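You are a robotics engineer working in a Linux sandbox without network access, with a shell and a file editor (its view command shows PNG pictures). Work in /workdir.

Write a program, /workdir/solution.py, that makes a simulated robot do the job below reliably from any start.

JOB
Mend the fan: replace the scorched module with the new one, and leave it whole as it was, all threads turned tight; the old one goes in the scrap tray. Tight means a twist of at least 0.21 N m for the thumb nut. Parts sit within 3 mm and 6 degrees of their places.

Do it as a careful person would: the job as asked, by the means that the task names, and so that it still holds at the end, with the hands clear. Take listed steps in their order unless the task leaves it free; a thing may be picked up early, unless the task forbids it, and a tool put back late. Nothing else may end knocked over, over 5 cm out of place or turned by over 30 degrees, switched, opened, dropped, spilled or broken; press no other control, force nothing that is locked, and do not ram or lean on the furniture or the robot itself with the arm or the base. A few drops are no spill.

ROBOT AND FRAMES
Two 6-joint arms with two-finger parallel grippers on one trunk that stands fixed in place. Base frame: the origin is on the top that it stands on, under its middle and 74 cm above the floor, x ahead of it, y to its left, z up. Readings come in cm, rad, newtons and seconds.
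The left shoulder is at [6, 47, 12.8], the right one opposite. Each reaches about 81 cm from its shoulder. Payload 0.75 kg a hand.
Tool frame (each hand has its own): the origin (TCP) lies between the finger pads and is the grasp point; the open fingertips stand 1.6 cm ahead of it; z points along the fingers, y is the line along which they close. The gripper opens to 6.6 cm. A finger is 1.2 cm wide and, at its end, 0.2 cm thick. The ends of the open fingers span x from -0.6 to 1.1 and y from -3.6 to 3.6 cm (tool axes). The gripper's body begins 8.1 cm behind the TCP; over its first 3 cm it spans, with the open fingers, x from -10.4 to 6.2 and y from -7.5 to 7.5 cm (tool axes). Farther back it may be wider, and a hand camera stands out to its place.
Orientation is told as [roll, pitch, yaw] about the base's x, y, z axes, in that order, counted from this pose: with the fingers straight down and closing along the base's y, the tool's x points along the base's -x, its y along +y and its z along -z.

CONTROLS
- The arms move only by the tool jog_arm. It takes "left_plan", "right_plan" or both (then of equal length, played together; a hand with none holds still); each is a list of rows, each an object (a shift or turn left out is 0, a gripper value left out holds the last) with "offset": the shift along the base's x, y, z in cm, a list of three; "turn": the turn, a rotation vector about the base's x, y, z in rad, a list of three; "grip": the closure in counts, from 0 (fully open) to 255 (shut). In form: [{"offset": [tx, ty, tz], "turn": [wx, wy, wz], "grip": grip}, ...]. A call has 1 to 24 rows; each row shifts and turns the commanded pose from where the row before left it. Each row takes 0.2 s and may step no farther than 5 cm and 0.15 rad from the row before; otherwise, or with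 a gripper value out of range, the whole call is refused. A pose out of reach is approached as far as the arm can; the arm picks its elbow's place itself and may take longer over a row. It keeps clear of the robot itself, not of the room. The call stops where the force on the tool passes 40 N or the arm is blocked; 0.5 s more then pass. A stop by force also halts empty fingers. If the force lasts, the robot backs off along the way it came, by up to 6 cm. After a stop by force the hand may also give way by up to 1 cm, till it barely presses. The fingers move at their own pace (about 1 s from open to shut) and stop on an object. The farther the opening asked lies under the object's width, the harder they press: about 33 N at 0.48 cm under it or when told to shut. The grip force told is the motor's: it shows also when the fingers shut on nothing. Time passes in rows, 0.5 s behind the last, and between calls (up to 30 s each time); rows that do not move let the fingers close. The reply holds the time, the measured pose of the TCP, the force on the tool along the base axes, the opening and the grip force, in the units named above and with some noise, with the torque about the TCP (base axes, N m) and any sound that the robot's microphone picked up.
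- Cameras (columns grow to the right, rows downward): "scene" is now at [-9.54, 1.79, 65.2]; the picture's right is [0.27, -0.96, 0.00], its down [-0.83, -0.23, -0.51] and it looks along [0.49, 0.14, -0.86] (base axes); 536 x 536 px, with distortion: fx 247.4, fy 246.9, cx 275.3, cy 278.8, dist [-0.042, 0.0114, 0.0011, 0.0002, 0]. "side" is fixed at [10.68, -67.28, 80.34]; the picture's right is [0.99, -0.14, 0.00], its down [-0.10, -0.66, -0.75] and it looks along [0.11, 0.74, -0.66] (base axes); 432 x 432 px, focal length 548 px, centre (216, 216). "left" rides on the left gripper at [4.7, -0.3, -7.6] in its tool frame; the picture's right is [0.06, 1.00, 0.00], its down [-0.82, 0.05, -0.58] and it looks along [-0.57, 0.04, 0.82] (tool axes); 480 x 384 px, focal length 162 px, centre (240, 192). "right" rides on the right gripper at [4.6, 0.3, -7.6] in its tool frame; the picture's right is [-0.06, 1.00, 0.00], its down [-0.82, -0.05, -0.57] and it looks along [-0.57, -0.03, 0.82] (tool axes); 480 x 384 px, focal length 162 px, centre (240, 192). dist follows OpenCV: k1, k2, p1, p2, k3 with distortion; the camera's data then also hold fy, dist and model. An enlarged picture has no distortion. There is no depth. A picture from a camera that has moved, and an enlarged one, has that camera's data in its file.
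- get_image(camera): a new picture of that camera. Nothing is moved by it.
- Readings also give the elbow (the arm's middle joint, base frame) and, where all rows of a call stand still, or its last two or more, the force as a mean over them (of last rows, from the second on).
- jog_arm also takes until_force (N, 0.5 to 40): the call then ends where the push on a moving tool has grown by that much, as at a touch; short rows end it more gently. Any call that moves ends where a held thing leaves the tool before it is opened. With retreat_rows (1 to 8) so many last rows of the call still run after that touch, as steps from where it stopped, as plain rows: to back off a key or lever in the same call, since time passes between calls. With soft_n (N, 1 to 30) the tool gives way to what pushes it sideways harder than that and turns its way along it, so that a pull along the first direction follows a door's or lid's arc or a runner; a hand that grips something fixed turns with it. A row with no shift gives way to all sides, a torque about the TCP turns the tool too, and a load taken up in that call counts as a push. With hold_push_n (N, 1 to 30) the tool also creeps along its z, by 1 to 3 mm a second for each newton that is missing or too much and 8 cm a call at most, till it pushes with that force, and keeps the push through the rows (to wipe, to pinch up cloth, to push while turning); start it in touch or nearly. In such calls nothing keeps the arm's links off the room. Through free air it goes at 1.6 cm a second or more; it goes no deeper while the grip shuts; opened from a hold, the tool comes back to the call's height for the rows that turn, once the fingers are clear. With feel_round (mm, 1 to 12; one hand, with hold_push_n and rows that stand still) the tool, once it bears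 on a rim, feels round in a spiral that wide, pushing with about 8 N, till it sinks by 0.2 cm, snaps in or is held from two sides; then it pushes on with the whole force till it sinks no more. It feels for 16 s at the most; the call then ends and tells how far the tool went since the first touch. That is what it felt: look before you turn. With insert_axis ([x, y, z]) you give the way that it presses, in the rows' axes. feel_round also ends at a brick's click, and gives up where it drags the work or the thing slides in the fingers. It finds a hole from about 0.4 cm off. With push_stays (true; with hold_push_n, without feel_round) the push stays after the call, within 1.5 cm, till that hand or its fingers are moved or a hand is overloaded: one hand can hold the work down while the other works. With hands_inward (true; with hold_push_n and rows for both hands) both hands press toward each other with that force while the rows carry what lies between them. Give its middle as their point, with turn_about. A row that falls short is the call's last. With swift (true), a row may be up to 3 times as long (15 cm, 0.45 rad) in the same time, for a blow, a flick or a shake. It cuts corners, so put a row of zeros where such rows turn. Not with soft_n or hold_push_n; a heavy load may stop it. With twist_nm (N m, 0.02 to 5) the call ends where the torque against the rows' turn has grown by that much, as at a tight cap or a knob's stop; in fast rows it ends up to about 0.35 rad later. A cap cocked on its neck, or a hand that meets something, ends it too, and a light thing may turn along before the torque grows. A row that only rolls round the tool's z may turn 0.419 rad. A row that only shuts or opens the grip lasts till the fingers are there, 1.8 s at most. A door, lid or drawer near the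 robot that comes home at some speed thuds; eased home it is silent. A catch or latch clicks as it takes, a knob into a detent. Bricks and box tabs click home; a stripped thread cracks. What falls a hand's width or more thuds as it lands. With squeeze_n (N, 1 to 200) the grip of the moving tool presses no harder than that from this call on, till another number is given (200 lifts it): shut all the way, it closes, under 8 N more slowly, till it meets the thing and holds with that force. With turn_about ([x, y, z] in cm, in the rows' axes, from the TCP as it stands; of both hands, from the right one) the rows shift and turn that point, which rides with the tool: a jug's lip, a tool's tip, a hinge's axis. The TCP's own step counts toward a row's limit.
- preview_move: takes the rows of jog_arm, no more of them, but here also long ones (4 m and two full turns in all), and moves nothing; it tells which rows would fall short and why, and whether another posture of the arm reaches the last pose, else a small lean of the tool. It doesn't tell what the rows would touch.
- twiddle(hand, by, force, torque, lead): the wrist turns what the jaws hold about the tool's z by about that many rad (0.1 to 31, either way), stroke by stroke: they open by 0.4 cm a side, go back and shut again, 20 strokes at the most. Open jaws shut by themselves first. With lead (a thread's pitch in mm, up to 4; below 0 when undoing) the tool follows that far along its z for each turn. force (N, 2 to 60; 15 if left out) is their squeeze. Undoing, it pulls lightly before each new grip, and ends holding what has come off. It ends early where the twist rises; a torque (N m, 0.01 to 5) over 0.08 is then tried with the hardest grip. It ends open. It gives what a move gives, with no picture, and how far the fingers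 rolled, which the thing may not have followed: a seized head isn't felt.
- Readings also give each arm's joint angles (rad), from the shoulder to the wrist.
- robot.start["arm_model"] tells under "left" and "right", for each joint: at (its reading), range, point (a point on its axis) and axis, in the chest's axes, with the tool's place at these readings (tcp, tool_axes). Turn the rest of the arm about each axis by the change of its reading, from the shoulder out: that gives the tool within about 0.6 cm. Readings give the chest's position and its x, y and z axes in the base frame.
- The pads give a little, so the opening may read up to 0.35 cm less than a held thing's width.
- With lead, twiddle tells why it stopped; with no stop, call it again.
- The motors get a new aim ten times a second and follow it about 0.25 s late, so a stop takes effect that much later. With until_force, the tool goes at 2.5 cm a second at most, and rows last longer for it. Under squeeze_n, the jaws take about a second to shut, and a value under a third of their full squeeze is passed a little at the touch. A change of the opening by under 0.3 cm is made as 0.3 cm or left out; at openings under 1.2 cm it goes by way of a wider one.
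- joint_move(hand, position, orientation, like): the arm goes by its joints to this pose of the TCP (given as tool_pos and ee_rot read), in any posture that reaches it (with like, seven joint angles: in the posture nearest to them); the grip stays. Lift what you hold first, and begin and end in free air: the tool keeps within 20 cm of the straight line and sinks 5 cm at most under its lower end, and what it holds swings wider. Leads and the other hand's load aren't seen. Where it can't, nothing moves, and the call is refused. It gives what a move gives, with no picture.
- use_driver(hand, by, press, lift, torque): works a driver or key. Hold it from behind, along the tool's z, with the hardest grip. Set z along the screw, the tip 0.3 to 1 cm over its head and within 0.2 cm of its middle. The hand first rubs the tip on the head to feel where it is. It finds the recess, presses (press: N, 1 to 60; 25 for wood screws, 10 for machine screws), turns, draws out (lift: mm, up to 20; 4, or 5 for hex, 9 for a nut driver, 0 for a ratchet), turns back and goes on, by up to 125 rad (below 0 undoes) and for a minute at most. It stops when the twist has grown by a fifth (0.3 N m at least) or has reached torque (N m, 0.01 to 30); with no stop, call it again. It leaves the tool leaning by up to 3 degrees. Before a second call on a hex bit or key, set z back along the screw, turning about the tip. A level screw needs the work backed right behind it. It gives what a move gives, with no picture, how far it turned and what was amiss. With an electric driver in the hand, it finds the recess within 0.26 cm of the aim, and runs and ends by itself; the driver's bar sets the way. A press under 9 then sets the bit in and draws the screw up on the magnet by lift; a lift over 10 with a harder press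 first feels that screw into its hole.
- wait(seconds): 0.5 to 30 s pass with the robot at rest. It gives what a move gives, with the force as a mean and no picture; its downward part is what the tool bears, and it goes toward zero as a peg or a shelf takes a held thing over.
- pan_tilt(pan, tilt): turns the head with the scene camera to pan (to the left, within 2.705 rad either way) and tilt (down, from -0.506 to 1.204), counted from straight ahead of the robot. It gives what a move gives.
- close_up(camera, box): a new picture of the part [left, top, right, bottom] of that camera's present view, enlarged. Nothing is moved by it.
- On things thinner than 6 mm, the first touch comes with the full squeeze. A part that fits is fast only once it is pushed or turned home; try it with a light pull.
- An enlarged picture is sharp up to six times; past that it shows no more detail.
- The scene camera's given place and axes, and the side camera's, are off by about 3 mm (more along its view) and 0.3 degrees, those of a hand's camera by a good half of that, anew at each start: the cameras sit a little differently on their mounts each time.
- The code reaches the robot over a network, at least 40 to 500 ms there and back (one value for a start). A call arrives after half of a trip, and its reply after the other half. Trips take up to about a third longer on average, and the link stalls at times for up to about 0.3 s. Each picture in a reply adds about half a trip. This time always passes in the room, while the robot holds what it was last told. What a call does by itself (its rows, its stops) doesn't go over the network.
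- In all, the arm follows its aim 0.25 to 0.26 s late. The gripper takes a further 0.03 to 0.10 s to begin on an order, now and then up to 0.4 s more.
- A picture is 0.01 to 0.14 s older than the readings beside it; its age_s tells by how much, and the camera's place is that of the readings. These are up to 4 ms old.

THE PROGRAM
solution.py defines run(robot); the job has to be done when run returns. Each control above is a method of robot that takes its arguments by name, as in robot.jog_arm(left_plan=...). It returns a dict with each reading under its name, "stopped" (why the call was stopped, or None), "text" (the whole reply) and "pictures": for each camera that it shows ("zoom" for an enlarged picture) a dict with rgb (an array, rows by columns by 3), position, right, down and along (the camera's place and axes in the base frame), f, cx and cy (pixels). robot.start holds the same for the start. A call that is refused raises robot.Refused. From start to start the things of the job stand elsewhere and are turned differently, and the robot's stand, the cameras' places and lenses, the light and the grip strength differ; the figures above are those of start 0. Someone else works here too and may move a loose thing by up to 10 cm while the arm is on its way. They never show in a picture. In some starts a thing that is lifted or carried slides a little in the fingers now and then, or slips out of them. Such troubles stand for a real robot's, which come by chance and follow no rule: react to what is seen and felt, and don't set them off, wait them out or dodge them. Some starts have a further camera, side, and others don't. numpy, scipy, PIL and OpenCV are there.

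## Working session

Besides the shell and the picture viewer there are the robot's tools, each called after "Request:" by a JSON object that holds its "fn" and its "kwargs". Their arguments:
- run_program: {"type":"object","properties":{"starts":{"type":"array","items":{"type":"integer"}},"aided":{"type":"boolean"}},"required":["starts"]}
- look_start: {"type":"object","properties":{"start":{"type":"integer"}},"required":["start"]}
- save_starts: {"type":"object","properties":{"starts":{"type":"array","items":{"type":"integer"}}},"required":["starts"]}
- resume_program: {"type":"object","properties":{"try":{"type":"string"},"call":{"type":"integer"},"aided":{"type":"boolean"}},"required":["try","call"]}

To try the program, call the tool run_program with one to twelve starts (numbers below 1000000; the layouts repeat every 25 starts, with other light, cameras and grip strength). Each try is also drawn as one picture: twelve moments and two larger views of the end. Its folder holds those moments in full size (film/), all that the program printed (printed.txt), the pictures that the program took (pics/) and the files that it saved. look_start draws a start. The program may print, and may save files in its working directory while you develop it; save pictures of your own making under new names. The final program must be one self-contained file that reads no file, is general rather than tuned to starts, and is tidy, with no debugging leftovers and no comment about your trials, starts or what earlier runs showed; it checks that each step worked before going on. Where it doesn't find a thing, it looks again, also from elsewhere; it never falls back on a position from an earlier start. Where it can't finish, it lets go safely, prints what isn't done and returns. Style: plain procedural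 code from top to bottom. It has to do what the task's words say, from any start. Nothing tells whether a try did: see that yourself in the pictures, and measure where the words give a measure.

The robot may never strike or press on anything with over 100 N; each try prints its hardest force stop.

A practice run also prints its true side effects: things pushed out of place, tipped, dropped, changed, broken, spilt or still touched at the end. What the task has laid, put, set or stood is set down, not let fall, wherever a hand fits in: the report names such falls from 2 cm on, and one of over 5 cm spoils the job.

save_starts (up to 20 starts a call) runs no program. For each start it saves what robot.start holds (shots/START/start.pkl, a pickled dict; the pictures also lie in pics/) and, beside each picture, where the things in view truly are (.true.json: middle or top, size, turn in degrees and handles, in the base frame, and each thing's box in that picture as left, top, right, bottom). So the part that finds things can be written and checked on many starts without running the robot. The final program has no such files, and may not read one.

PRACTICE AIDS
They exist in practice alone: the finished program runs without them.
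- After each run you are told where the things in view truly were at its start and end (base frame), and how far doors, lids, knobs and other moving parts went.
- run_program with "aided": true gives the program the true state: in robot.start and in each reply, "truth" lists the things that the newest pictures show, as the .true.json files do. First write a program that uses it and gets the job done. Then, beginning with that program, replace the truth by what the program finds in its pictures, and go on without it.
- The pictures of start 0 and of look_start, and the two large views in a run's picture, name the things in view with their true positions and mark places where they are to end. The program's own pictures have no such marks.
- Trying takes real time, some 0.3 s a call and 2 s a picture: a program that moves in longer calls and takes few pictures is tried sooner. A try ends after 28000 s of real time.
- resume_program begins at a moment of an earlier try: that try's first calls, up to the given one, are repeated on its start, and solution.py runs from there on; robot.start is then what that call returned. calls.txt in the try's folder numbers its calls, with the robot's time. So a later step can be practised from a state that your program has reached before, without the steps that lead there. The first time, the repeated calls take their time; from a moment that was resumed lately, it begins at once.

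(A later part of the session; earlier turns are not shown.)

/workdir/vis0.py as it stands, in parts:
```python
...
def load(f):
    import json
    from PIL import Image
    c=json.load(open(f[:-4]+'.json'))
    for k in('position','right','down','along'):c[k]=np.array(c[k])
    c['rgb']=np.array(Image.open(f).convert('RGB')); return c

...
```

Request:
{"fn": "run_program", "kwargs": {"starts": [0,1,2,3,5,11,12,15,16,19,22,23], "aided": true}}

```text
start 0: the program ran to its end; ended at 60 s after 65 calls; force stops 0; side effects: none; picture: runs/015_start0/film.png
truly, at the start (base frame, cm): stove fan foot middle [30.6, 17.6, 6.1], turned -104.0 degrees; new module middle [13.4, 6.2, 1.7], turned -118.0 degrees; stove fan head middle [28.9, 18.0, 9.0], turned -104.0 degrees; thumb nut middle [30.6, 17.6, 12.0], turned -104.0 degrees; scrap top [13.3, 28.8, 0.4], turned -146.0 degrees; left curio cabinet left door middle [50.7, -62.7, 26.0], turned to 0.0 degrees (shut 0.0, open 100.0); green swivel arm middle [49.1, 42.1, 1.2], turned -45.0 degrees; scrap tray middle [13.3, 28.8, 1.1], turned -146.0 degrees; stove fan leaflet middle [36.7, -8.6, 13.3], turned -134.0 degrees; blue swivel arm middle [55.5, 48.4, 1.2], turned -45.0 degrees; tower knob middle [48.7, 61.0, 1.2], turned -135.0 degrees
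truly, at the end (base frame, cm): stove fan foot middle [30.6, 17.6, 6.1], turned -104.0 degrees; new module middle [13.4, 6.2, 1.7], turned -118.0 degrees; stove fan head middle [28.9, 18.0, 9.0], turned -104.0 degrees; thumb nut middle [30.6, 17.6, 12.0], turned -104.0 degrees; scrap top [13.3, 28.8, 0.4], turned -146.0 degrees; scrap tray middle [13.3, 28.8, 1.1], turned -146.0 degrees; module rest middle [13.4, 6.2, 0.7], turned -118.0 degrees; left curio cabinet left door middle [50.7, -62.7, 26.0], turned to 0.0 degrees (shut 0.0, open 100.0); green swivel arm middle [49.1, 42.1, 1.2], turned -45.0 degrees; stove fan leaflet middle [36.7, -8.6, 13.3], turned -134.0 degrees
truly, parts that move: left curio cabinet left door turns from 0 (shut) to 100 (open) degrees: 0 at the start, 0 to 0 on the way, 0 at the end
fan first [-0.04 -0.09  0.  ] end [-0.04 -0.09  0.  ] [-8.5  -5.08  4.83] True dt 4.0 q6 -0.94
fan first [0.03 0.06 0.07] end [0.03 0.06 0.07] [-3.88  0.96 -3.14] True dt 1.2 q6 -1.01
fan first [ 0.06 -0.27  0.05] end [ 0.07 -0.07  0.1 ] [ 3.14  4.37 -3.15] True dt 5.5 q6 -1.01
fan first [-0.11 -0.01  0.04] end [ 0.05  0.06 -0.01] [-2.19  3.63 -5.14] True dt 3.0 q6 -0.85
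fan first [-0.06  0.02 -0.08] end [-0.06  0.02 -0.08] [ 1.7  -1.46  3.86] True dt 1.3 q6 -0.88
fan first [ 0.04 -0.04 -0.01] end [ 0.04 -0.04 -0.01] [-2.91 -3.39  1.85] True dt 1.1 q6 -0.94
fan first [ 0.13  0.18 -0.06] end [ 0.06 -0.07 -0.14] [ 0.48  1.94 -0.35] True dt 5.5 q6 0.63
fan first [-0.11  0.21 -0.04] end [-0.09  0.    0.02] [-2.42 -1.46 -3.55] False dt 8.7 q6 2.21
fan first [0.17 0.09 0.07] end [-0.01 -0.01  0.02] [3.4  1.21 0.45] True dt 3.7 q6 2.20
module first [ 0.02  0.1  -0.12] end [-0.01  0.02  0.03] [-0.93 -1.77 -5.69] True dt 5.0 q6 0.91
module first [-0.07 -0.22  0.06] end [ 0.02  0.02 -0.07] [-0.93 -1.77 -6.69] True dt 3.1 q6 0.91
module first [-0.09 -0.06  0.22] end [-0.02 -0.08  0.01] [-2.7  -0.83  0.31] True dt 2.8 q6 0.90
module first [-0.03  0.23 -0.01] end [-0.03  0.03  0.11] [2.7  0.83 0.31] True dt 2.4 q6 0.90
tray first [ 0.03 -0.1   0.17] end [0.01 0.01 0.15] [ 9.1   1.5  -0.33] True dt 4.7 q6 -0.00
tray first [ 0.07 -0.12 -0.17] end [-0.01  0.09 -0.1 ] [-7.24 -0.75 -0.34] True dt 3.2 q6 0.00

start 1: the program ran to its end; ended at 78 s after 73 calls; force stops 0; side effects: none; picture: runs/015_start1/film.png
truly, at the start (base frame, cm): stove fan foot middle [16.2, 19.7, 6.1], turned -87.0 degrees; new module middle [7.0, 5.5, 1.7], turned -121.0 degrees; stove fan head middle [14.5, 19.6, 9.0], turned -87.0 degrees; thumb nut middle [16.2, 19.7, 12.0], turned -87.0 degrees; scorched module middle [16.2, 19.7, 6.5], turned -87.0 degrees; scrap top [26.2, 32.9, 0.4], turned -125.0 degrees; left curio cabinet left door middle [50.7, -62.7, 26.0], turned to 0.0 degrees (shut 0.0, open 100.0); scrap tray middle [26.2, 32.9, 1.1], turned -125.0 degrees; green swivel arm middle [49.1, 42.1, 1.2], turned -45.0 degrees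; stove fan leaflet middle [38.5, 0.3, 13.3], turned -136.0 degrees
truly, at the end (base frame, cm): stove fan foot middle [16.2, 19.7, 6.1], turned -87.0 degrees; new module middle [7.0, 5.5, 1.7], turned -121.0 degrees; stove fan head middle [14.5, 19.6, 9.0], turned -87.0 degrees; thumb nut middle [16.2, 19.7, 12.0], turned -87.0 degrees; scorched module middle [16.2, 19.7, 6.5], turned -87.0 degrees; scrap top [26.2, 32.9, 0.4], turned -125.0 degrees; scrap tray middle [26.2, 32.9, 1.1], turned -125.0 degrees; green swivel arm middle [49.1, 42.1, 1.2], turned -45.0 degrees; left curio cabinet left door middle [50.7, -62.7, 26.0], turned to 0.0 degrees (shut 0.0, open 100.0); stove fan leaflet middle [38.5, 0.3, 13.3], turned -136.0 degrees; blue swivel arm middle [55.5, 48.4, 1.2], turned -45.0 degrees; module rest middle [7.0, 5.5, 0.7], turned -121.0 degrees; tower knob middle [48.7, 61.0, 1.2], turned -135.0 degrees
truly, parts that move: left curio cabinet left door turns from 0 (shut) to 100 (open) degrees: 0 at the start, 0 to 0 on the way, 0 at the end
fan first [ 0.04 -0.23  0.06] end [ 0.    0.03 -0.03] [-6.99 -0.39 -5.44] True dt 5.4 q6 -0.30
fan first [ 0.17 -0.04  0.16] end [ 0.02 -0.05  0.01] [ 5.1  -1.74  1.57] True dt 6.3 q6 -0.43
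fan first [-0.13  0.03 -0.05] end [0.05 0.03 0.2 ] [ 8.99  0.47 -0.44] True dt 3.3 q6 -0.37
fan first [ 0.22 -0.12 -0.18] end [-0.04  0.05  0.12] [2.   0.1  3.56] True dt 2.8 q6 -0.17
fan first [ 0.    0.21 -0.25] end [ 0.01 -0.01  0.11] [ 6.99  0.37 -2.44] True dt 3.3 q6 -0.26
fan first [-0.05 -0.11  0.11] end [0.07 0.03 0.12] [ 6.82  3.38 -5.45] True dt 4.4 q6 -0.30
fan first [-0.15 -0.17  0.04] end [-0.05  0.05 -0.17] [-4.83 -3.26 -1.63] True dt 5.9 q6 1.27
fan first [-0.14  0.12  0.31] end [-0.05  0.   -0.22] [-4.84 -3.26  0.15] False dt 9.6 q6 2.84
fan first [ 0.01  0.29 -0.01] end [ 0.   -0.02 -0.12] [-1.84 -3.1  -0.85] True dt 4.4 q6 2.84
module first [ 0.03 -0.07 -0.32] end [ 0.04 -0.04  0.03] [-4.29  2.57 -3.05] True dt 7.1 q6 1.01
module first [-0.13  0.21 -0.53] end [-0.04 -0.05 -0.12] [-1.03 -1.72 -2.05] True dt 3.6 q6 1.01
module first [-0.12 -0.21  0.56] end [-0.04  0.05 -0.04] [ 0.68 -2.74 -0.05] True dt 2.5 q6 1.00
module first [0.23 0.18 0.06] end [ 0.01 -0.02 -0.02] [ 3.59  6.01 -4.05] True dt 3.7 q6 1.01
tray first [ 0.05 -0.2   0.29] end [-0.08  0.01  0.14] [ 5.65  4.6  -0.39] True dt 6.5 q6 -0.00
tray first [ 0.19 -0.17 -0.18] end [-0.02  0.07  0.06] [-1.56  4.75 -0.4 ] True dt 2.6 q6 0.00

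start 2: the program ran to its end; ended at 84 s after 78 calls; force stops 0; side effects: none; picture: runs/015_start2/film.png
truly, at the start (base frame, cm): stove fan foot middle [22.1, 18.0, 6.1], turned 157.0 degrees; new module middle [10.0, 7.8, 1.7], turned -150.0 degrees; stove fan head middle [22.8, 19.6, 9.0], turned 157.0 degrees; thumb nut middle [22.1, 18.0, 12.0], turned 157.0 degrees; scrap top [28.2, 35.2, 0.4], turned -108.0 degrees; left curio cabinet left door middle [50.7, -62.7, 26.0], turned to 0.0 degrees (shut 0.0, open 100.0); scrap tray middle [28.2, 35.2, 1.1], turned -108.0 degrees; green swivel arm middle [49.1, 42.1, 1.2], turned -45.0 degrees; tower knob middle [48.7, 61.0, 1.2], turned -135.0 degrees; blue swivel arm middle [55.5, 48.4, 1.2], turned -45.0 degrees; dog biscuit middle [53.7, 65.1, 0.8], turned -135.0 degrees
truly, at the end (base frame, cm): stove fan foot middle [22.1, 18.0, 6.1], turned 157.0 degrees; new module middle [10.0, 7.8, 1.7], turned -150.0 degrees; stove fan head middle [22.8, 19.6, 9.0], turned 157.0 degrees; thumb nut middle [22.1, 18.0, 12.0], turned 157.0 degrees; scrap top [28.2, 35.2, 0.4], turned -108.0 degrees; scrap tray middle [28.2, 35.2, 1.1], turned -108.0 degrees; green swivel arm middle [49.1, 42.1, 1.2], turned -45.0 degrees; left curio cabinet left door middle [50.7, -62.7, 26.0], turned to 0.0 degrees (shut 0.0, open 100.0); blue swivel arm middle [55.5, 48.4, 1.2], turned -45.0 degrees; tower knob middle [48.7, 61.0, 1.2], turned -135.0 degrees; module rest middle [10.0, 7.8, 0.7], turned -150.0 degrees; dog biscuit middle [53.7, 65.1, 0.8], turned -135.0 degrees; stove fan leaflet middle [40.4, -3.7, 13.3], turned -133.0 degrees
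truly, parts that move: left curio cabinet left door turns from 0 (shut) to 100 (open) degrees: 0 at the start, 0 to 0 on the way, 0 at the end
fan first [ 0.52 -0.02  0.19] end [-0.01 -0.02 -0.07] [-3.54 -0.68 -5.83] True dt 9.4 q6 -2.47
fan first [ 0.02  0.09 -0.05] end [ 0.02  0.09 -0.05] [-1.84  0.78  2.17] True dt 1.3 q6 -2.58
fan first [ 0.07 -0.26 -0.14] end [ 0.04 -0.05 -0.1 ] [3.02 1.98 2.17] True dt 2.9 q6 -2.55
fan first [0.06 0.18 0.02] end [-0.03 -0.05 -0.05] [-0.28  4.46 -1.84] True dt 3.3 q6 -2.36
fan first [-0.23  0.1  -0.22] end [0.03 0.08 0.08] [3.54 0.67 0.17] True dt 4.5 q6 -2.43
fan first [ 0.1  -0.37  0.17] end [0.   0.04 0.1 ] [ 4.61 -1.95 -2.83] True dt 2.0 q6 -2.48
fan first [-0.08  0.19 -0.1 ] end [ 0.05 -0.02 -0.06] [ 4.6  -1.96  3.78] True dt 5.7 q6 -0.92
fan first [0.1  0.1  0.06] end [-0.04  0.04 -0.06] [-1.55 -3.69 -5.43] True dt 4.6 q6 0.67
fan first [-0.04  0.06 -0.15] end [-0.04  0.06 -0.15] [ 0.14 -2.23  1.57] True dt 1.2 q6 0.66
module first [ 0.04 -0.14  0.02] end [ 0.03 -0.11  0.04] [ 6.83 -1.83  1.41] False dt 13.4 q6 -2.72
module first [-0.03 -0.26  0.25] end [-0.03  0.08  0.01] [-3.6   0.23  1.4 ] True dt 5.6 q6 -2.72
module first [ 0.08 -0.35  0.18] end [0.01 0.06 0.1 ] [-0.59 -4.96 -1.61] True dt 4.5 q6 -2.72
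module first [-0.15  0.47 -0.4 ] end [ 0.01 -0.06 -0.12] [-3.46 -2.01 -7.6 ] True dt 4.1 q6 -2.71
tray first [-0.56 -0.34  0.26] end [-0.04  0.03  0.1 ] [5.88 2.54 0.46] True dt 11.6 q6 -0.01
tray first [ 0.07 -0.2  -0.07] end [ 0.05  0.06 -0.06] [-2.65  1.41 -0.55] True dt 3.0 q6 0.00

start 3: the program ran to its end; ended at 77 s after 60 calls; force stops 0; side effects: none; picture: runs/015_start3/film.png
truly, at the start (base frame, cm): stove fan foot middle [10.1, 20.5, 6.1], turned -145.0 degrees; new module middle [5.9, 7.3, 1.7], turned -119.0 degrees; stove fan head middle [9.1, 21.9, 9.0], turned -145.0 degrees; thumb nut middle [10.1, 20.5, 12.0], turned -145.0 degrees; scrap top [23.2, 34.3, 0.4], turned -117.0 degrees; left curio cabinet left door middle [50.7, -62.7, 26.0], turned to 0.0 degrees (shut 0.0, open 100.0); scrap tray middle [23.2, 34.3, 1.1], turned -117.0 degrees; green swivel arm middle [49.1, 42.1, 1.2], turned -45.0 degrees; tower knob middle [48.7, 61.0, 1.2], turned -135.0 degrees; blue swivel arm middle [55.5, 48.4, 1.2], turned -45.0 degrees
truly, at the end (base frame, cm): stove fan foot middle [10.1, 20.5, 6.1], turned -145.0 degrees; new module middle [5.9, 7.3, 1.7], turned -119.0 degrees; stove fan head middle [9.1, 21.9, 9.0], turned -145.0 degrees; thumb nut middle [10.1, 20.5, 12.0], turned -145.0 degrees; scrap top [23.2, 34.3, 0.4], turned -117.0 degrees; scrap tray middle [23.2, 34.3, 1.1], turned -117.0 degrees; green swivel arm middle [49.1, 42.1, 1.2], turned -45.0 degrees; left curio cabinet left door middle [50.7, -62.7, 26.0], turned to 0.0 degrees (shut 0.0, open 100.0); module rest middle [5.9, 7.3, 0.7], turned -119.0 degrees; stove fan leaflet middle [28.7, -0.3, 13.3], turned -132.0 degrees; blue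 swivel arm middle [55.5, 48.4, 1.2], turned -45.0 degrees; tower knob middle [48.7, 61.0, 1.2], turned -135.0 degrees; dog biscuit middle [53.7, 65.1, 0.8], turned -135.0 degrees
truly, parts that move: left curio cabinet left door turns from 0 (shut) to 100 (open) degrees: 0 at the start, 0 to 0 on the way, 0 at the end
fan first [ 0.17 -0.28  0.44] end [-0.04  0.02 -0.12] [-5.49 -2.62  1.27] True dt 6.7 q6 -1.12
fan first [-0.01 -0.12  0.02] end [-0.04  0.07  0.08] [6.88 2.37 2.27] True dt 3.1 q6 -1.26
fan first [ 0.06 -0.12  0.14] end [0.01 0.08 0.05] [ 0.82  0.58 -7.73] True dt 4.2 q6 -1.13
fan first [ 0.03 -0.05 -0.11] end [ 0.03 -0.05 -0.11] [ 2.78 -0.5   3.27] True dt 2.2 q6 -0.97
fan first [-0.04  0.06 -0.18] end [-0.04  0.06 -0.18] [-2.78  0.5   3.27] True dt 2.2 q6 -1.10
fan first [0.03 0.05 0.26] end [ 0.03 -0.03 -0.06] [0.   0.   1.27] True dt 2.8 q6 -1.12
fan first [-0.24  0.08 -0.02] end [ 0.07 -0.02 -0.06] [-3.6  -0.1  -8.93] False dt 10.8 q6 0.46
fan first [0.07 0.02 0.08] end [0.07 0.02 0.08] [-0.07  3.6   8.87] True dt 4.4 q6 2.02
fan first [ 0.01  0.1  -0.05] end [-0.03  0.   -0.01] [-9.92 -3.27  1.85] True dt 2.7 q6 2.02
module first [ 0.15 -0.18 -0.06] end [ 0.   -0.1   0.07] [ 2.62 -1.46  1.85] True dt 6.8 q6 1.06
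module first [0.06 0.07 0.09] end [0.06 0.07 0.09] [ 0.97  1.75 -3.15] True dt 1.9 q6 1.07
module first [-0.01 -0.06 -0.04] end [-0.01 -0.06 -0.04] [-2.42 -4.38 -2.15] True dt 1.8 q6 1.06
module first [ 0.1   0.07 -0.42] end [ 0.   -0.04 -0.02] [ 1.75 -0.97 -0.15] True dt 5.3 q6 1.07
tray first [0.16 0.16 0.33] end [ 0.08  0.03 -0.09] [-2.58 -1.83 -6.02] True dt 8.3 q6 0.00
tray first [ 0.17 -0.11  0.03] end [-0.04  0.04 -0.12] [-5.36 -7.23  2.98] True dt 3.8 q6 -0.01

start 5: the program ran to its end; ended at 64 s after 60 calls; force stops 0; side effects: none; picture: runs/015_start5/film.png
truly, at the start (base frame, cm): stove fan foot middle [18.0, 7.6, 6.1], turned -136.0 degrees; new module middle [5.6, 8.8, 1.7], turned -150.0 degrees; stove fan head middle [16.8, 8.9, 9.0], turned -136.0 degrees; thumb nut middle [18.0, 7.6, 12.0], turned -136.0 degrees; scorched module middle [18.0, 7.6, 6.5], turned -136.0 degrees; scrap top [11.7, 27.8, 0.4], turned -163.0 degrees; tower knob middle [41.6, 54.0, 1.2], turned -135.0 degrees; green swivel arm middle [42.1, 35.0, 1.2], turned -45.0 degrees; blue swivel arm middle [48.4, 41.4, 1.2], turned -45.0 degrees; dog biscuit middle [46.6, 58.1, 0.8], turned -135.0 degrees; left curio cabinet left door middle [43.6, -69.8, 26.0], turned to 0.0 degrees (shut 0.0, open 100.0); scrap tray middle [11.7, 27.8, 1.1], turned -163.0 degrees; treat tower board middle [64.0, 56.2, 6.4], turned -135.0 degrees
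truly, at the end (base frame, cm): stove fan foot middle [18.0, 7.6, 6.1], turned -136.0 degrees; new module middle [5.6, 8.8, 1.7], turned -150.0 degrees; stove fan head middle [16.8, 8.9, 9.0], turned -136.0 degrees; thumb nut middle [18.0, 7.6, 12.0], turned -136.0 degrees; scorched module middle [18.0, 7.6, 6.5], turned -136.0 degrees; scrap top [11.7, 27.8, 0.4], turned -163.0 degrees; scrap tray middle [11.7, 27.8, 1.1], turned -163.0 degrees; module rest middle [5.6, 8.8, 0.7], turned -150.0 degrees; left curio cabinet left door middle [43.6, -69.8, 26.0], turned to 0.0 degrees (shut 0.0, open 100.0); green swivel arm middle [42.1, 35.0, 1.2], turned -45.0 degrees; stove fan leaflet middle [35.0, -2.3, 13.3], turned -131.0 degrees; blue swivel arm middle [48.4, 41.4, 1.2], turned -45.0 degrees; tower knob middle [41.6, 54.0, 1.2], turned -135.0 degrees
truly, parts that move: left curio cabinet left door turns from 0 (shut) to 100 (open) degrees: 0 at the start, 0 to 0 on the way, 0 at the end
fan first [ 0.08 -0.23  0.19] end [-0.05 -0.02 -0.18] [-1.39  1.44 -1.65] True dt 5.7 q6 -1.10
fan first [ 0.11 -0.17  0.14] end [-0.02 -0.05  0.17] [7.81 1.98 0.34] True dt 3.5 q6 -1.19
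fan first [ 0.05 -0.26  0.14] end [-0.06  0.03 -0.07] [-0.75 -2.11  3.35] True dt 2.6 q6 -1.13
fan first [-0.08  0.26 -0.06] end [ 0.01 -0.05  0.  ] [-2.83  0.05 -1.65] True dt 2.0 q6 -1.00
fan first [ 0.11  0.18 -0.14] end [-0.04  0.01  0.14] [-4.99 -2.03  1.35] True dt 3.4 q6 -1.07
fan first [ 0.09 -0.2   0.11] end [-0.06  0.07 -0.01] [-1.39  1.44 -1.65] True dt 1.9 q6 -1.10
fan first [-0.19  0.16  0.06] end [ 0.05 -0.05  0.06] [6.48 6.25 1.15] True dt 4.5 q6 0.47
fan first [-0.04  0.02  0.07] end [-0.04  0.02  0.07] [-2.9  -4.2  -3.05] True dt 3.6 q6 2.04
fan first [ 0.14  0.11 -0.29] end [0.03 0.05 0.09] [ 4.22 -1.47 -7.06] True dt 1.9 q6 2.05
module first [-0.03 -0.28  0.24] end [-0.08  0.04 -0.03] [-1.    1.73  0.4 ] True dt 11.2 q6 -2.61
module first [ 0.01 -0.04  0.24] end [-0.08 -0.02 -0.13] [ 0.73  2.73 -1.61] True dt 2.7 q6 -2.60
module first [0.08 0.04 0.09] end [0.08 0.04 0.09] [5.33 0.77 0.4 ] True dt 1.0 q6 -2.61
module first [-0.05  0.29 -0.27] end [-0.05 -0.06  0.19] [-0.73 -2.73  0.39] True dt 2.3 q6 -2.61
tray first [-0.11  0.    0.35] end [ 0.04 -0.05 -0.18] [ 1.41 -4.8   3.79] True dt 7.4 q6 -0.01
tray first [ 0.04 -0.16  0.17] end [-0.01  0.05  0.13] [ 2.87  0.86 -3.21] True dt 3.4 q6 0.00

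start 11: the program ran to its end; ended at 78 s after 74 calls; force stops 0; side effects: none; picture: runs/015_start11/film.png
truly, at the start (base frame, cm): stove fan foot middle [10.9, 28.7, 6.1], turned 174.0 degrees; new module middle [1.2, 17.2, 1.7], turned -155.0 degrees; stove fan head middle [11.1, 30.4, 9.0], turned 174.0 degrees; thumb nut middle [10.9, 28.7, 12.0], turned 174.0 degrees; scorched module middle [10.9, 28.7, 6.5], turned 174.0 degrees; scrap top [29.6, 17.4, 0.4], turned 169.0 degrees; left curio cabinet left door middle [50.7, -62.7, 26.0], turned to 0.0 degrees (shut 0.0, open 100.0); scrap tray middle [29.6, 17.4, 1.1], turned 169.0 degrees; green swivel arm middle [49.1, 42.1, 1.2], turned -45.0 degrees
truly, at the end (base frame, cm): stove fan foot middle [10.9, 28.7, 6.1], turned 174.0 degrees; new module middle [1.2, 17.2, 1.7], turned -155.0 degrees; stove fan head middle [11.1, 30.4, 9.0], turned 174.0 degrees; thumb nut middle [10.9, 28.7, 12.0], turned 174.0 degrees; scorched module middle [10.9, 28.7, 6.5], turned 174.0 degrees; scrap top [29.6, 17.4, 0.4], turned 169.0 degrees; scrap tray middle [29.6, 17.4, 1.1], turned 169.0 degrees; stove fan leaflet middle [39.3, -4.2, 13.3], turned -135.0 degrees; module rest middle [1.2, 17.2, 0.7], turned -155.0 degrees; left curio cabinet left door middle [50.7, -62.7, 26.0], turned to 0.0 degrees (shut 0.0, open 100.0); green swivel arm middle [49.1, 42.1, 1.2], turned -45.0 degrees; blue swivel arm middle [55.5, 48.4, 1.2], turned -45.0 degrees
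truly, parts that move: left curio cabinet left door turns from 0 (shut) to 100 (open) degrees: 0 at the start, 0 to 0 on the way, 0 at the end
fan first [ 0.16  0.   -0.12] end [0.05 0.05 0.01] [0.21 1.99 1.87] True dt 11.5 q6 -1.94
fan first [-0.01 -0.15  0.05] end [0.06 0.04 0.15] [4.94 8.52 3.89] True dt 2.4 q6 -2.13
fan first [-0.04  0.1   0.06] end [0.01 0.04 0.15] [ 7.27  2.26 -2.12] False dt 6.2 q6 -2.01
fan first [ 0.1   0.07 -0.13] end [-0.02 -0.02  0.16] [4.19 1.57 1.88] False dt 6.8 q6 -1.72
fan first [-0.21 -0.09 -0.16] end [ 0.07  0.01 -0.01] [ 5.49  4.45 -0.11] True dt 2.4 q6 -1.89
fan first [ 0.03 -0.03  0.12] end [ 0.03 -0.03  0.12] [ 2.98 -0.32  1.87] True dt 1.2 q6 -1.94
fan first [-0.02  0.19 -0.33] end [ 0.05 -0.02 -0.07] [-6.96  0.71 -5.52] True dt 7.0 q6 -0.36
fan first [-0.02  0.08 -0.05] end [0.04 0.09 0.09] [2.72 6.75 0.29] True dt 5.3 q6 1.21
fan first [-0.2   0.16  0.08] end [-0.04 -0.01  0.17] [ 9.95 -1.03 -3.72] True dt 2.8 q6 1.21
module first [-0.03 -0.22 -0.11] end [-0.05  0.07 -0.08] [-3.69 -3.93  0.12] True dt 9.8 q6 -2.55
module first [ 0.03 -0.17 -0.09] end [ 0.05 -0.04  0.03] [-1.81 -0.85 -1.87] True dt 2.7 q6 -2.55
module first [-0.1  -0.07  0.1 ] end [ 0.07  0.02 -0.08] [ 3.56 -0.56  7.13] True dt 2.0 q6 -2.56
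module first [ 0.03  0.32 -0.05] end [-0.06 -0.05  0.  ] [-2.66  0.97  5.13] True dt 2.4 q6 -2.55
tray first [-0.04 -0.28 -0.02] end [ 0.06  0.   -0.14] [-7.03  0.78 -2.69] True dt 9.1 q6 0.00
tray first [-0.07 -0.07  0.06] end [-0.07 -0.07  0.06] [ 4.68 -2.66 -2.7 ] True dt 1.2 q6 -0.00

start 12: the program ran to its end; ended at 60 s after 66 calls; force stops 0; side effects: none; picture: runs/015_start12/film.png
truly, at the start (base frame, cm): stove fan foot middle [27.7, 14.7, 6.1], turned -88.0 degrees; new module middle [10.2, 6.2, 1.7], turned -131.0 degrees; stove fan head middle [26.0, 14.7, 9.0], turned -88.0 degrees; thumb nut middle [27.7, 14.7, 12.0], turned -88.0 degrees; scrap top [12.1, 28.2, 0.4], turned -165.0 degrees; left curio cabinet left door middle [50.7, -62.7, 26.0], turned to 0.0 degrees (shut 0.0, open 100.0); scrap tray middle [12.1, 28.2, 1.1], turned -165.0 degrees; green swivel arm middle [49.1, 42.1, 1.2], turned -45.0 degrees; stove fan leaflet middle [39.4, -1.4, 13.3], turned -134.0 degrees
truly, at the end (base frame, cm): stove fan foot middle [27.7, 14.7, 6.1], turned -88.0 degrees; new module middle [10.2, 6.2, 1.7], turned -131.0 degrees; stove fan head middle [26.0, 14.7, 9.0], turned -88.0 degrees; thumb nut middle [27.7, 14.7, 12.0], turned -88.0 degrees; scrap top [12.1, 28.2, 0.4], turned -165.0 degrees; scrap tray middle [12.1, 28.2, 1.1], turned -165.0 degrees; module rest middle [10.2, 6.2, 0.7], turned -131.0 degrees; left curio cabinet left door middle [50.7, -62.7, 26.0], turned to 0.0 degrees (shut 0.0, open 100.0); stove fan leaflet middle [39.4, -1.4, 13.3], turned -134.0 degrees; green swivel arm middle [49.1, 42.1, 1.2], turned -45.0 degrees
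truly, parts that move: left curio cabinet left door turns from 0 (shut) to 100 (open) degrees: 0 at the start, 0 to 0 on the way, 0 at the end
fan first [ 0.24  0.   -0.08] end [ 0.   0.  -0.2] [-4.07  1.86 -1.89] True dt 4.4 q6 -0.55
fan first [-0.04 -0.07  0.01] end [-0.04 -0.07  0.01] [ 1.03 -0.96  0.11] True dt 1.3 q6 -0.64
fan first [-0.05 -0.23  0.22] end [-0.07 -0.01 -0.04] [-5.06  1.84  7.12] True dt 2.8 q6 -0.62
fan first [0.2  0.02 0.02] end [ 0.02 -0.08 -0.06] [-2.07  1.93 -1.89] True dt 2.1 q6 -0.46
fan first [ 0.    0.21 -0.07] end [ 0.01  0.09 -0.1 ] [-6.93 -2.24  0.1 ] True dt 3.8 q6 -0.50
fan first [ 0.09 -0.1   0.29] end [-0.05  0.05 -0.01] [ 4.14 -3.86  0.12] True dt 2.0 q6 -0.56
fan first [0.09 0.07 0.07] end [-0.07 -0.01 -0.07] [ 0.07 -2.   -3.09] True dt 4.6 q6 1.02
fan first [ 0.24 -0.07 -0.04] end [ 0.06  0.06 -0.07] [-2.92 -2.11 -3.3 ] True dt 6.5 q6 2.59
fan first [-0.11  0.1  -0.09] end [-0.06  0.06  0.05] [ 2.07 -1.93 -3.3 ] True dt 2.0 q6 2.59
module first [-0.03 -0.11 -0.35] end [-0.02  0.04  0.01] [ 4.33 -1.12  0.42] True dt 6.8 q6 0.75
module first [ 0.27 -0.2   0.08] end [0.02 0.03 0.06] [-2.27  1.97 -1.58] False dt 6.2 q6 0.75
module first [ 0.15 -0.21  0.17] end [-0.09  0.    0.14] [0.27 6.4  3.4 ] True dt 2.8 q6 0.76
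module first [ 0.15  0.27 -0.15] end [-0.01 -0.04 -0.01] [0.   0.   1.42] True dt 3.2 q6 0.75
tray first [-0.05 -0.14  0.26] end [-0.01 -0.01 -0.11] [-10.13  -1.19  -2.04] True dt 5.1 q6 0.00
tray first [ 0.16 -0.09 -0.01] end [ 0.01 -0.01  0.02] [ 8.56  2.78 -0.05] True dt 1.9 q6 -0.00

start 15: the program ran to its end; ended at 74 s after 70 calls; force stops 0; side effects: none; picture: runs/015_start15/film.png
truly, at the start (base frame, cm): stove fan foot middle [23.4, 9.4, 6.1], turned 174.0 degrees; new module middle [8.9, 4.3, 1.7], turned -168.0 degrees; stove fan head middle [23.6, 11.2, 9.0], turned 174.0 degrees; thumb nut middle [23.4, 9.4, 12.0], turned 174.0 degrees; scorched module middle [23.4, 9.4, 6.5], turned 174.0 degrees; scrap top [23.1, 33.1, 0.4], turned -132.0 degrees; left curio cabinet left door middle [50.7, -62.7, 26.0], turned to 0.0 degrees (shut 0.0, open 100.0); scrap tray middle [23.1, 33.1, 1.1], turned -132.0 degrees; green swivel arm middle [49.1, 42.1, 1.2], turned -45.0 degrees; stove fan leaflet middle [33.2, -9.4, 13.3], turned -139.0 degrees
truly, at the end (base frame, cm): stove fan foot middle [23.4, 9.4, 6.1], turned 174.0 degrees; new module middle [8.9, 4.3, 1.7], turned -168.0 degrees; stove fan head middle [23.6, 11.2, 9.0], turned 174.0 degrees; thumb nut middle [23.4, 9.4, 12.0], turned 174.0 degrees; scorched module middle [23.4, 9.4, 6.5], turned 174.0 degrees; scrap top [23.1, 33.1, 0.4], turned -132.0 degrees; scrap tray middle [23.1, 33.1, 1.1], turned -132.0 degrees; green swivel arm middle [49.1, 42.1, 1.2], turned -45.0 degrees; left curio cabinet left door middle [50.7, -62.7, 26.0], turned to 0.0 degrees (shut 0.0, open 100.0); module rest middle [8.9, 4.3, 0.7], turned -168.0 degrees; blue swivel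 arm middle [55.5, 48.4, 1.2], turned -45.0 degrees; tower knob middle [48.7, 61.0, 1.2], turned -135.0 degrees; stove fan leaflet middle [33.2, -9.4, 13.3], turned -139.0 degrees
truly, parts that move: left curio cabinet left door turns from 0 (shut) to 100 (open) degrees: 0 at the start, 0 to 0 on the way, 0 at the end
fan first [-0.01 -0.09 -0.24] end [-0.03 -0.01 -0.07] [-2.2  -1.78 -0.13] True dt 8.0 q6 -2.11
fan first [0.21 0.16 0.25] end [ 0.   -0.06 -0.2 ] [-1.78  2.2  -2.13] True dt 2.0 q6 -2.19
fan first [ 0.06 -0.07  0.07] end [ 0.06 -0.07  0.07] [-5.18 -1.48 -4.12] True dt 1.2 q6 -2.15
fan first [-0.29  0.03  0.02] end [0.03 0.02 0.03] [ 1.78 -2.2   1.87] True dt 3.7 q6 -2.02
fan first [-0.18  0.36 -0.26] end [-0.08 -0.05  0.03] [ 2.77 -2.31  6.87] True dt 4.4 q6 -2.08
fan first [ 0.15 -0.14  0.13] end [-0.02 -0.06  0.05] [ 3.47 -5.38 -5.14] True dt 2.7 q6 -2.11
fan first [ 0.05  0.01 -0.12] end [ 0.05  0.01 -0.12] [-1.67  3.2   3.49] True dt 3.8 q6 -0.54
fan first [-0.1  -0.09  0.22] end [0.06 0.03 0.19] [-2.47  5.28 -3.73] True dt 4.5 q6 1.04
fan first [-0.12  0.09 -0.01] end [ 0.05 -0.03 -0.01] [ 3.98 -0.41 -3.72] True dt 2.9 q6 1.03
module first [-0.12  0.14 -0.57] end [ 0.01 -0.09 -0.05] [ 3.35 -1.33  1.24] True dt 11.1 q6 -3.00
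module first [ 0.05 -0.2  -0.03] end [0.01 0.06 0.15] [-1.75 -1.39  5.23] True dt 3.7 q6 -3.01
module first [ 0.05 -0.09  0.  ] end [0.07 0.   0.01] [-2.38  1.53 -4.76] True dt 2.7 q6 -3.00
module first [ 0.09  0.07 -0.02] end [-0.08  0.01  0.13] [ 0.62 -2.94  3.24] True dt 2.4 q6 -3.00
tray first [-0.13  0.33  0.26] end [-0.04 -0.01  0.15] [7.52 2.9  1.48] True dt 10.3 q6 -0.00
tray first [ 0.19 -0.11 -0.15] end [-0.08  0.1  -0.17] [-9.55 -3.86 -5.51] False dt 6.1 q6 0.01

start 16: the program ran to its end; ended at 84 s after 57 calls; force stops 0; side effects: none; picture: runs/015_start16/film.png
truly, at the start (base frame, cm): stove fan foot middle [11.0, 24.0, 6.1], turned -165.0 degrees; new module middle [0.0, 13.7, 1.7], turned -135.0 degrees; stove fan head middle [10.5, 25.7, 9.0], turned -165.0 degrees; thumb nut middle [11.0, 24.0, 12.0], turned -165.0 degrees; scrap top [33.7, 25.9, 0.4], turned -161.0 degrees; left curio cabinet left door middle [50.7, -62.7, 26.0], turned to 0.0 degrees (shut 0.0, open 100.0); scrap tray middle [33.7, 25.9, 1.1], turned -161.0 degrees; green swivel arm middle [49.1, 42.1, 1.2], turned -45.0 degrees; stove fan leaflet middle [21.2, -6.9, 13.3], turned -137.0 degrees
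truly, at the end (base frame, cm): stove fan foot middle [11.0, 24.0, 6.1], turned -165.0 degrees; new module middle [0.0, 13.7, 1.7], turned -135.0 degrees; stove fan head middle [10.5, 25.7, 9.0], turned -165.0 degrees; thumb nut middle [11.0, 24.0, 12.0], turned -165.0 degrees; scrap top [33.7, 25.9, 0.4], turned -161.0 degrees; scrap tray middle [33.7, 25.9, 1.1], turned -161.0 degrees; green swivel arm middle [49.1, 42.1, 1.2], turned -45.0 degrees; left curio cabinet left door middle [50.7, -62.7, 26.0], turned to 0.0 degrees (shut 0.0, open 100.0); blue swivel arm middle [55.5, 48.4, 1.2], turned -45.0 degrees; stove fan leaflet middle [21.2, -6.9, 13.3], turned -137.0 degrees; module rest middle [0.0, 13.7, 0.7], turned -135.0 degrees; tower knob middle [48.7, 61.0, 1.2], turned -135.0 degrees; dog biscuit middle [53.7, 65.1, 0.8], turned -135.0 degrees
truly, parts that move: left curio cabinet left door turns from 0 (shut) to 100 (open) degrees: 0 at the start, 0 to 0 on the way, 0 at the end
fan first [-0.01 -0.15  0.19] end [ 0.03 -0.03 -0.16] [-4.96 -8.57  3.23] True dt 8.3 q6 -1.54
fan first [ 0.   -0.06  0.  ] end [ 0.   -0.06  0.  ] [-1.93 -0.52  0.21] True dt 2.2 q6 -1.68
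fan first [0.08 0.07 0.1 ] end [-0.1  0.  -0.2] [-8.9  -5.46  5.22] True dt 3.1 q6 -1.57
fan first [ 0.04 -0.05 -0.05] end [ 0.04 -0.05 -0.05] [-0.52  1.93 -1.79] True dt 2.3 q6 -1.35
fan first [-0.1  -0.03  0.01] end [ 0.01 -0.05  0.02] [-0.52  1.93  2.21] True dt 3.3 q6 -1.49
fan first [-0.03 -0.12  0.19] end [ 0.06  0.05 -0.17] [-7.92 -5.22  2.22] True dt 3.0 q6 -1.53
fan first [0.08 0.15 0.1 ] end [ 0.02 -0.04  0.15] [ 2.37  2.71 -5.  ] True dt 6.8 q6 0.05
fan first [-0.02 -0.13 -0.2 ] end [ 0.02 -0.03 -0.2 ] [-4.31 -3.23 -3.2 ] True dt 6.7 q6 1.62
fan first [ 0.02  0.29 -0.01] end [-0.06 -0.08 -0.14] [ 2.24 -4.58  6.8 ] True dt 3.2 q6 1.61
module first [ 0.07 -0.28 -0.06] end [0.02 0.08 0.04] [-4.24  0.01  3.2 ] True dt 12.4 q6 -2.18
module first [ 0.06 -0.25  0.15] end [-0.06 -0.03 -0.19] [-1.41  1.41  0.19] True dt 3.2 q6 -2.18
module first [ 0.   -0.11  0.11] end [ 0.08  0.02 -0.12] [ 0.    0.   -3.81] True dt 3.0 q6 -2.18
module first [ 0.03  0.37 -0.14] end [-0.01  0.03  0.1 ] [5.66 1.41 2.2 ] True dt 3.4 q6 -2.18
tray first [-0.17  0.1   0.12] end [ 0.02  0.04 -0.02] [-4.01 -1.97 -1.96] True dt 10.7 q6 0.00
tray first [ 0.13 -0.1  -0.01] end [-0.08 -0.05 -0.12] [5.61 0.76 0.04] True dt 3.3 q6 -0.00

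start 19: the program ran to its end; ended at 62 s after 67 calls; force stops 0; side effects: none; picture: runs/015_start19/film.png
truly, at the start (base frame, cm): stove fan foot middle [22.5, 3.8, 6.1], turned -157.0 degrees; new module middle [9.8, 7.3, 1.7], turned -132.0 degrees; stove fan head middle [21.8, 5.4, 9.0], turned -157.0 degrees; thumb nut middle [22.5, 3.8, 12.0], turned -157.0 degrees; scrap top [13.0, 30.3, 0.4], turned -157.0 degrees; left curio cabinet left door middle [50.7, -62.7, 26.0], turned to 0.0 degrees (shut 0.0, open 100.0); green swivel arm middle [49.1, 42.1, 1.2], turned -45.0 degrees; scrap tray middle [13.0, 30.3, 1.1], turned -157.0 degrees; blue swivel arm middle [55.5, 48.4, 1.2], turned -45.0 degrees; tower knob middle [48.7, 61.0, 1.2], turned -135.0 degrees
truly, at the end (base frame, cm): stove fan foot middle [22.5, 3.8, 6.1], turned -157.0 degrees; new module middle [9.8, 7.3, 1.7], turned -132.0 degrees; stove fan head middle [21.8, 5.4, 9.0], turned -157.0 degrees; thumb nut middle [22.5, 3.8, 12.0], turned -157.0 degrees; scrap top [13.0, 30.3, 0.4], turned -157.0 degrees; scrap tray middle [13.0, 30.3, 1.1], turned -157.0 degrees; module rest middle [9.8, 7.3, 0.7], turned -132.0 degrees; left curio cabinet left door middle [50.7, -62.7, 26.0], turned to 0.0 degrees (shut 0.0, open 100.0); green swivel arm middle [49.1, 42.1, 1.2], turned -45.0 degrees; stove fan leaflet middle [43.2, -1.4, 13.3], turned -136.0 degrees
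truly, parts that move: left curio cabinet left door turns from 0 (shut) to 100 (open) degrees: 0 at the start, 0 to 0 on the way, 0 at the end
fan first [ 0.18 -0.25 -0.1 ] end [ 0.09 -0.02 -0.12] [-3.82 -3.79  1.84] True dt 7.0 q6 -1.54
fan first [0.09 0.09 0.46] end [-0.09 -0.03  0.  ] [6.31 0.49 4.83] True dt 2.0 q6 -1.62
fan first [-0.01 -0.23 -0.25] end [-0.05  0.04 -0.01] [-1.57  3.68 -2.17] True dt 1.9 q6 -1.56
fan first [-0.17  0.18  0.11] end [0.01 0.03 0.04] [-1.84 -0.78 -0.17] True dt 4.7 q6 -1.45
fan first [0.08 0.06 0.26] end [-0.07 -0.03 -0.05] [-2.72  6.45  3.83] True dt 4.4 q6 -1.51
fan first [ 0.14 -0.13  0.09] end [-0.01  0.07 -0.02] [-2.76 -1.17 -0.17] True dt 2.0 q6 -1.54
fan first [ 0.03 -0.17  0.28] end [0.03 0.04 0.  ] [-1.06 -2.62  3.63] True dt 5.3 q6 0.03
fan first [ 0.13 -0.06 -0.21] end [-0.07  0.01  0.14] [ 1.18 -2.76 -6.57] False dt 8.7 q6 1.61
fan first [-0.04  0.08 -0.13] end [-0.04  0.08 -0.13] [1.9  8.39 7.44] True dt 1.1 q6 1.60
module first [-0.06 -0.2   0.12] end [ 0.   -0.04  0.11] [ 4.31 -1.21  6.97] True dt 3.9 q6 0.73
module first [ 0.04 -0.06  0.13] end [ 0.04 -0.06  0.13] [4.83 2.37 1.97] True dt 1.3 q6 0.74
module first [-0.04 -0.11 -0.04] end [-0.04 -0.06  0.12] [ 2.98 -2.67 -4.04] True dt 3.6 q6 0.74
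module first [-0.02  0.23  0.1 ] end [-0.04  0.    0.1 ] [0.   0.   2.96] True dt 2.4 q6 0.74
tray first [-0.06  0.02  0.27] end [-0.03 -0.07  0.18] [9.38 6.09 1.11] True dt 4.3 q6 0.00
tray first [-0.05 -0.12 -0.11] end [-0.03  0.03 -0.11] [-8.31 -3.45  6.12] True dt 2.9 q6 -0.01

start 22: the program ran to its end; ended at 90 s after 72 calls; force stops 0; side effects: none; picture: runs/015_start22/film.png
truly, at the start (base frame, cm): stove fan foot middle [13.5, 16.0, 6.1], turned -137.0 degrees; new module middle [14.9, 0.4, 1.7], turned -109.0 degrees; stove fan head middle [12.3, 17.3, 9.0], turned -137.0 degrees; thumb nut middle [13.5, 16.0, 12.0], turned -137.0 degrees; scrap top [24.4, 39.4, 0.4], turned -122.0 degrees; left curio cabinet left door middle [50.7, -62.7, 26.0], turned to 0.0 degrees (shut 0.0, open 100.0); scrap tray middle [24.4, 39.4, 1.1], turned -122.0 degrees; stove fan leaflet middle [28.7, -14.8, 13.3], turned -135.0 degrees; model car middle [55.5, -52.7, 9.0], turned 120.0 degrees; green swivel arm middle [49.1, 42.1, 1.2], turned -45.0 degrees; blue swivel arm middle [55.5, 48.4, 1.2], turned -45.0 degrees
truly, at the end (base frame, cm): stove fan foot middle [13.5, 16.0, 6.1], turned -137.0 degrees; new module middle [14.9, 0.4, 1.7], turned -109.0 degrees; stove fan head middle [12.3, 17.3, 9.0], turned -137.0 degrees; thumb nut middle [13.5, 16.0, 12.0], turned -137.0 degrees; scrap top [24.4, 39.4, 0.4], turned -122.0 degrees; scrap tray middle [24.4, 39.4, 1.1], turned -122.0 degrees; green swivel arm middle [49.1, 42.1, 1.2], turned -45.0 degrees; left curio cabinet left door middle [50.7, -62.7, 26.0], turned to 0.0 degrees (shut 0.0, open 100.0); blue swivel arm middle [55.5, 48.4, 1.2], turned -45.0 degrees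; tower knob middle [48.7, 61.0, 1.2], turned -135.0 degrees; stove fan leaflet middle [28.7, -14.8, 13.3], turned -135.0 degrees; model car middle [55.5, -52.7, 9.0], turned 120.0 degrees; module rest middle [14.9, 0.4, 0.7], turned -109.0 degrees
truly, parts that move: left curio cabinet left door turns from 0 (shut) to 100 (open) degrees: 0 at the start, 0 to 0 on the way, 0 at the end
fan first [ 0.22 -0.5   0.43] end [ 0.06  0.07 -0.03] [-3.42  3.65 -5.1 ] True dt 7.5 q6 -1.05
fan first [ 0.08 -0.12  0.06] end [ 0.03 -0.01 -0.12] [-1.93  5.03  6.9 ] True dt 3.2 q6 -1.18
fan first [-0.27 -0.07  0.1 ] end [-0.02 -0.01  0.09] [ 4.87 -2.29 -1.11] True dt 4.1 q6 -1.09
fan first [ 0.16  0.03 -0.09] end [-0.02 -0.05  0.03] [ 0.78  2.1  -0.1 ] True dt 3.2 q6 -0.93
fan first [ 0.03  0.17 -0.05] end [-0.08 -0.03  0.16] [-2.92 -2.73 -2.1 ] True dt 4.1 q6 -1.03
fan first [-0.04 -0.22 -0.09] end [-0.08  0.02 -0.06] [-2.56  7.17  5.91] True dt 5.2 q6 -1.06
fan first [ 0.15  0.14 -0.15] end [ 0.01  0.03 -0.04] [-3.76 -6.23  1.69] True dt 6.7 q6 0.51
fan first [ 0.05  0.03 -0.08] end [ 0.05  0.03 -0.08] [5.96 8.28 1.5 ] True dt 4.4 q6 2.09
fan first [-0.05  0.19  0.11] end [ 0.05 -0.08  0.05] [ 3.65  3.42 -5.51] True dt 5.3 q6 2.09
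module first [-0.19  0.17 -0.21] end [0.   0.04 0.03] [ 0.27 -5.38 -1.62] True dt 8.0 q6 1.05
module first [ 0.16 -0.21  0.29] end [-0.02 -0.06  0.03] [-2.54 -1.25 -4.61] True dt 4.2 q6 1.05
module first [ 0.02 -0.18  0.29] end [-0.04  0.03  0.05] [-4.73  1.63  1.39] True dt 6.3 q6 1.05
module first [-0.1   0.27  0.04] end [ 0.02 -0.08  0.03] [-1.89  0.65  0.39] True dt 4.5 q6 1.05
tray first [-0.06 -0.1  -0.03] end [ 0.08 -0.02  0.15] [ 3.43  8.32 -0.7 ] True dt 7.6 q6 -0.00
tray first [ 0.16 -0.1  -0.04] end [0.07 0.03 0.15] [-0.11  7.61 -2.71] True dt 7.7 q6 0.00

start 23: the program ran to its end; ended at 63 s after 60 calls; force stops 0; side effects: none; picture: runs/015_start23/film.png
truly, at the start (base frame, cm): stove fan foot middle [15.6, 20.1, 6.1], turned -154.0 degrees; new module middle [11.1, 8.3, 1.7], turned -111.0 degrees; stove fan head middle [14.8, 21.7, 9.0], turned -154.0 degrees; thumb nut middle [15.6, 20.1, 12.0], turned -154.0 degrees; scrap top [30.0, 36.8, 0.4], turned -144.0 degrees; scrap tray middle [30.0, 36.8, 1.1], turned -144.0 degrees; left curio cabinet left door middle [50.7, -62.7, 26.0], turned to 0.0 degrees (shut 0.0, open 100.0); green swivel arm middle [49.1, 42.1, 1.2], turned -45.0 degrees; blue swivel arm middle [55.5, 48.4, 1.2], turned -45.0 degrees; tower knob middle [48.7, 61.0, 1.2], turned -135.0 degrees; dog biscuit middle [53.7, 65.1, 0.8], turned -135.0 degrees; stove fan leaflet middle [24.6, -5.5, 13.3], turned -143.0 degrees
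truly, at the end (base frame, cm): stove fan foot middle [15.6, 20.1, 6.1], turned -154.0 degrees; new module middle [11.1, 8.3, 1.7], turned -111.0 degrees; stove fan head middle [14.8, 21.7, 9.0], turned -154.0 degrees; thumb nut middle [15.6, 20.1, 12.0], turned -154.0 degrees; scrap top [30.0, 36.8, 0.4], turned -144.0 degrees; scrap tray middle [30.0, 36.8, 1.1], turned -144.0 degrees; green swivel arm middle [49.1, 42.1, 1.2], turned -45.0 degrees; blue swivel arm middle [55.5, 48.4, 1.2], turned -45.0 degrees; left curio cabinet left door middle [50.7, -62.7, 26.0], turned to 0.0 degrees (shut 0.0, open 100.0); tower knob middle [48.7, 61.0, 1.2], turned -135.0 degrees; module rest middle [11.1, 8.3, 0.7], turned -111.0 degrees; dog biscuit middle [53.7, 65.1, 0.8], turned -135.0 degrees; stove fan leaflet middle [24.6, -5.5, 13.3], turned -143.0 degrees
truly, parts that move: left curio cabinet left door turns from 0 (shut) to 100 (open) degrees: 0 at the start, 0 to 0 on the way, 0 at the end
fan first [ 0.27 -0.75 -0.12] end [ 0.02  0.   -0.07] [ -0.89   1.79 -11.81] True dt 8.1 q6 -1.45
fan first [-0.05  0.02  0.09] end [-0.05  0.02  0.09] [ 0.    0.   -1.81] True dt 1.5 q6 -1.58
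fan first [-0.05 -0.13  0.22] end [-0.06  0.05 -0.15] [0.   0.   7.19] True dt 2.2 q6 -1.52
fan first [ 0.04  0.04 -0.12] end [ 0.04  0.04 -0.12] [-3.62 -3.99  2.2 ] True dt 1.8 q6 -1.33
fan first [ 0.08  0.04 -0.12] end [ 0.08  0.04 -0.12] [-8.44  5.89 -1.83] True dt 1.3 q6 -1.41
fan first [-0.08 -0.28  0.19] end [ 0.01  0.06 -0.05] [ 0.06  6.71 -1.8 ] True dt 3.1 q6 -1.45
fan first [ 0.04  0.04 -0.19] end [ 0.04  0.04 -0.19] [-4.11 -7.56  1.97] True dt 4.0 q6 0.10
fan first [0.04 0.01 0.27] end [-0.03 -0.04 -0.13] [-3.59 -1.76 -1.21] True dt 6.8 q6 1.68
fan first [ 0.04  0.27 -0.02] end [ 0.06 -0.04  0.02] [ 4.47 -0.04 -3.22] True dt 3.1 q6 1.68
module first [ 0.2  -0.19 -0.11] end [ 0.06  0.06 -0.02] [-3.65 -3.96 -6.51] True dt 4.3 q6 1.08
module first [ 0.11 -0.11  0.18] end [-0.03  0.09 -0.14] [-6.53  2.52  3.48] True dt 2.3 q6 1.07
module first [-0.04 -0.26  0.21] end [-0.07  0.03 -0.03] [ 0.43 -4.45  3.48] True dt 3.1 q6 1.07
module first [-0.08  0.33 -0.11] end [-0.04 -0.08  0.01] [ 0.79 -3.52  3.48] True dt 3.4 q6 1.07
tray first [-0.14  0.32  0.31] end [-0.03  0.08 -0.07] [-4.32 -2.52 -3.86] True dt 8.5 q6 0.00
tray first [-0.04 -0.11 -0.03] end [ 0.05  0.03 -0.13] [ 2.89 -3.41  3.13] True dt 2.3 q6 -0.01
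```

```bash
cd /workdir; cat > show.py <<'E'
import sys,pickle,numpy as np
from PIL import Image,ImageDraw
def sheet(ims,n,out='v/m.png',scale=1,labels=None):
    ims=[Image.fromarray(i) if isinstance(i,np.ndarray) else i for i in ims]
    ims=[i.resize((int(i.width*scale),int(i.height*scale)),Image.LANCZOS) for i in ims]
    w=max(i.width for i in ims);h=max(i.height for i in ims)
    M=Image.new('RGB',(w*n,h*((len(ims)+n-1)//n)))
    for k,i in enumerate(ims):
        if labels: ImageDraw.Draw(i).text((3,3),str(labels[k]),fill=(255,0,255))
        M.paste(i,(k%n*w,k//n*h))
    M.save(out)
def log(run): return pickle.load(open(f'runs/{run}/log.pkl','rb'))
E
python3 - <<'E'
from show import *
ims=[];lab=[]
for s in (0,1,2,11,16,22):
    L=[l for l in log(f'015_start{s}')['log'] if l['cam']=='left']
    for i in (0,6,7,11,13): ims.append(L[i]['pic']['rgb']); lab.append((s,i))
sheet(ims,5,scale=.8,labels=lab)
E
```

```text
(no output)
```

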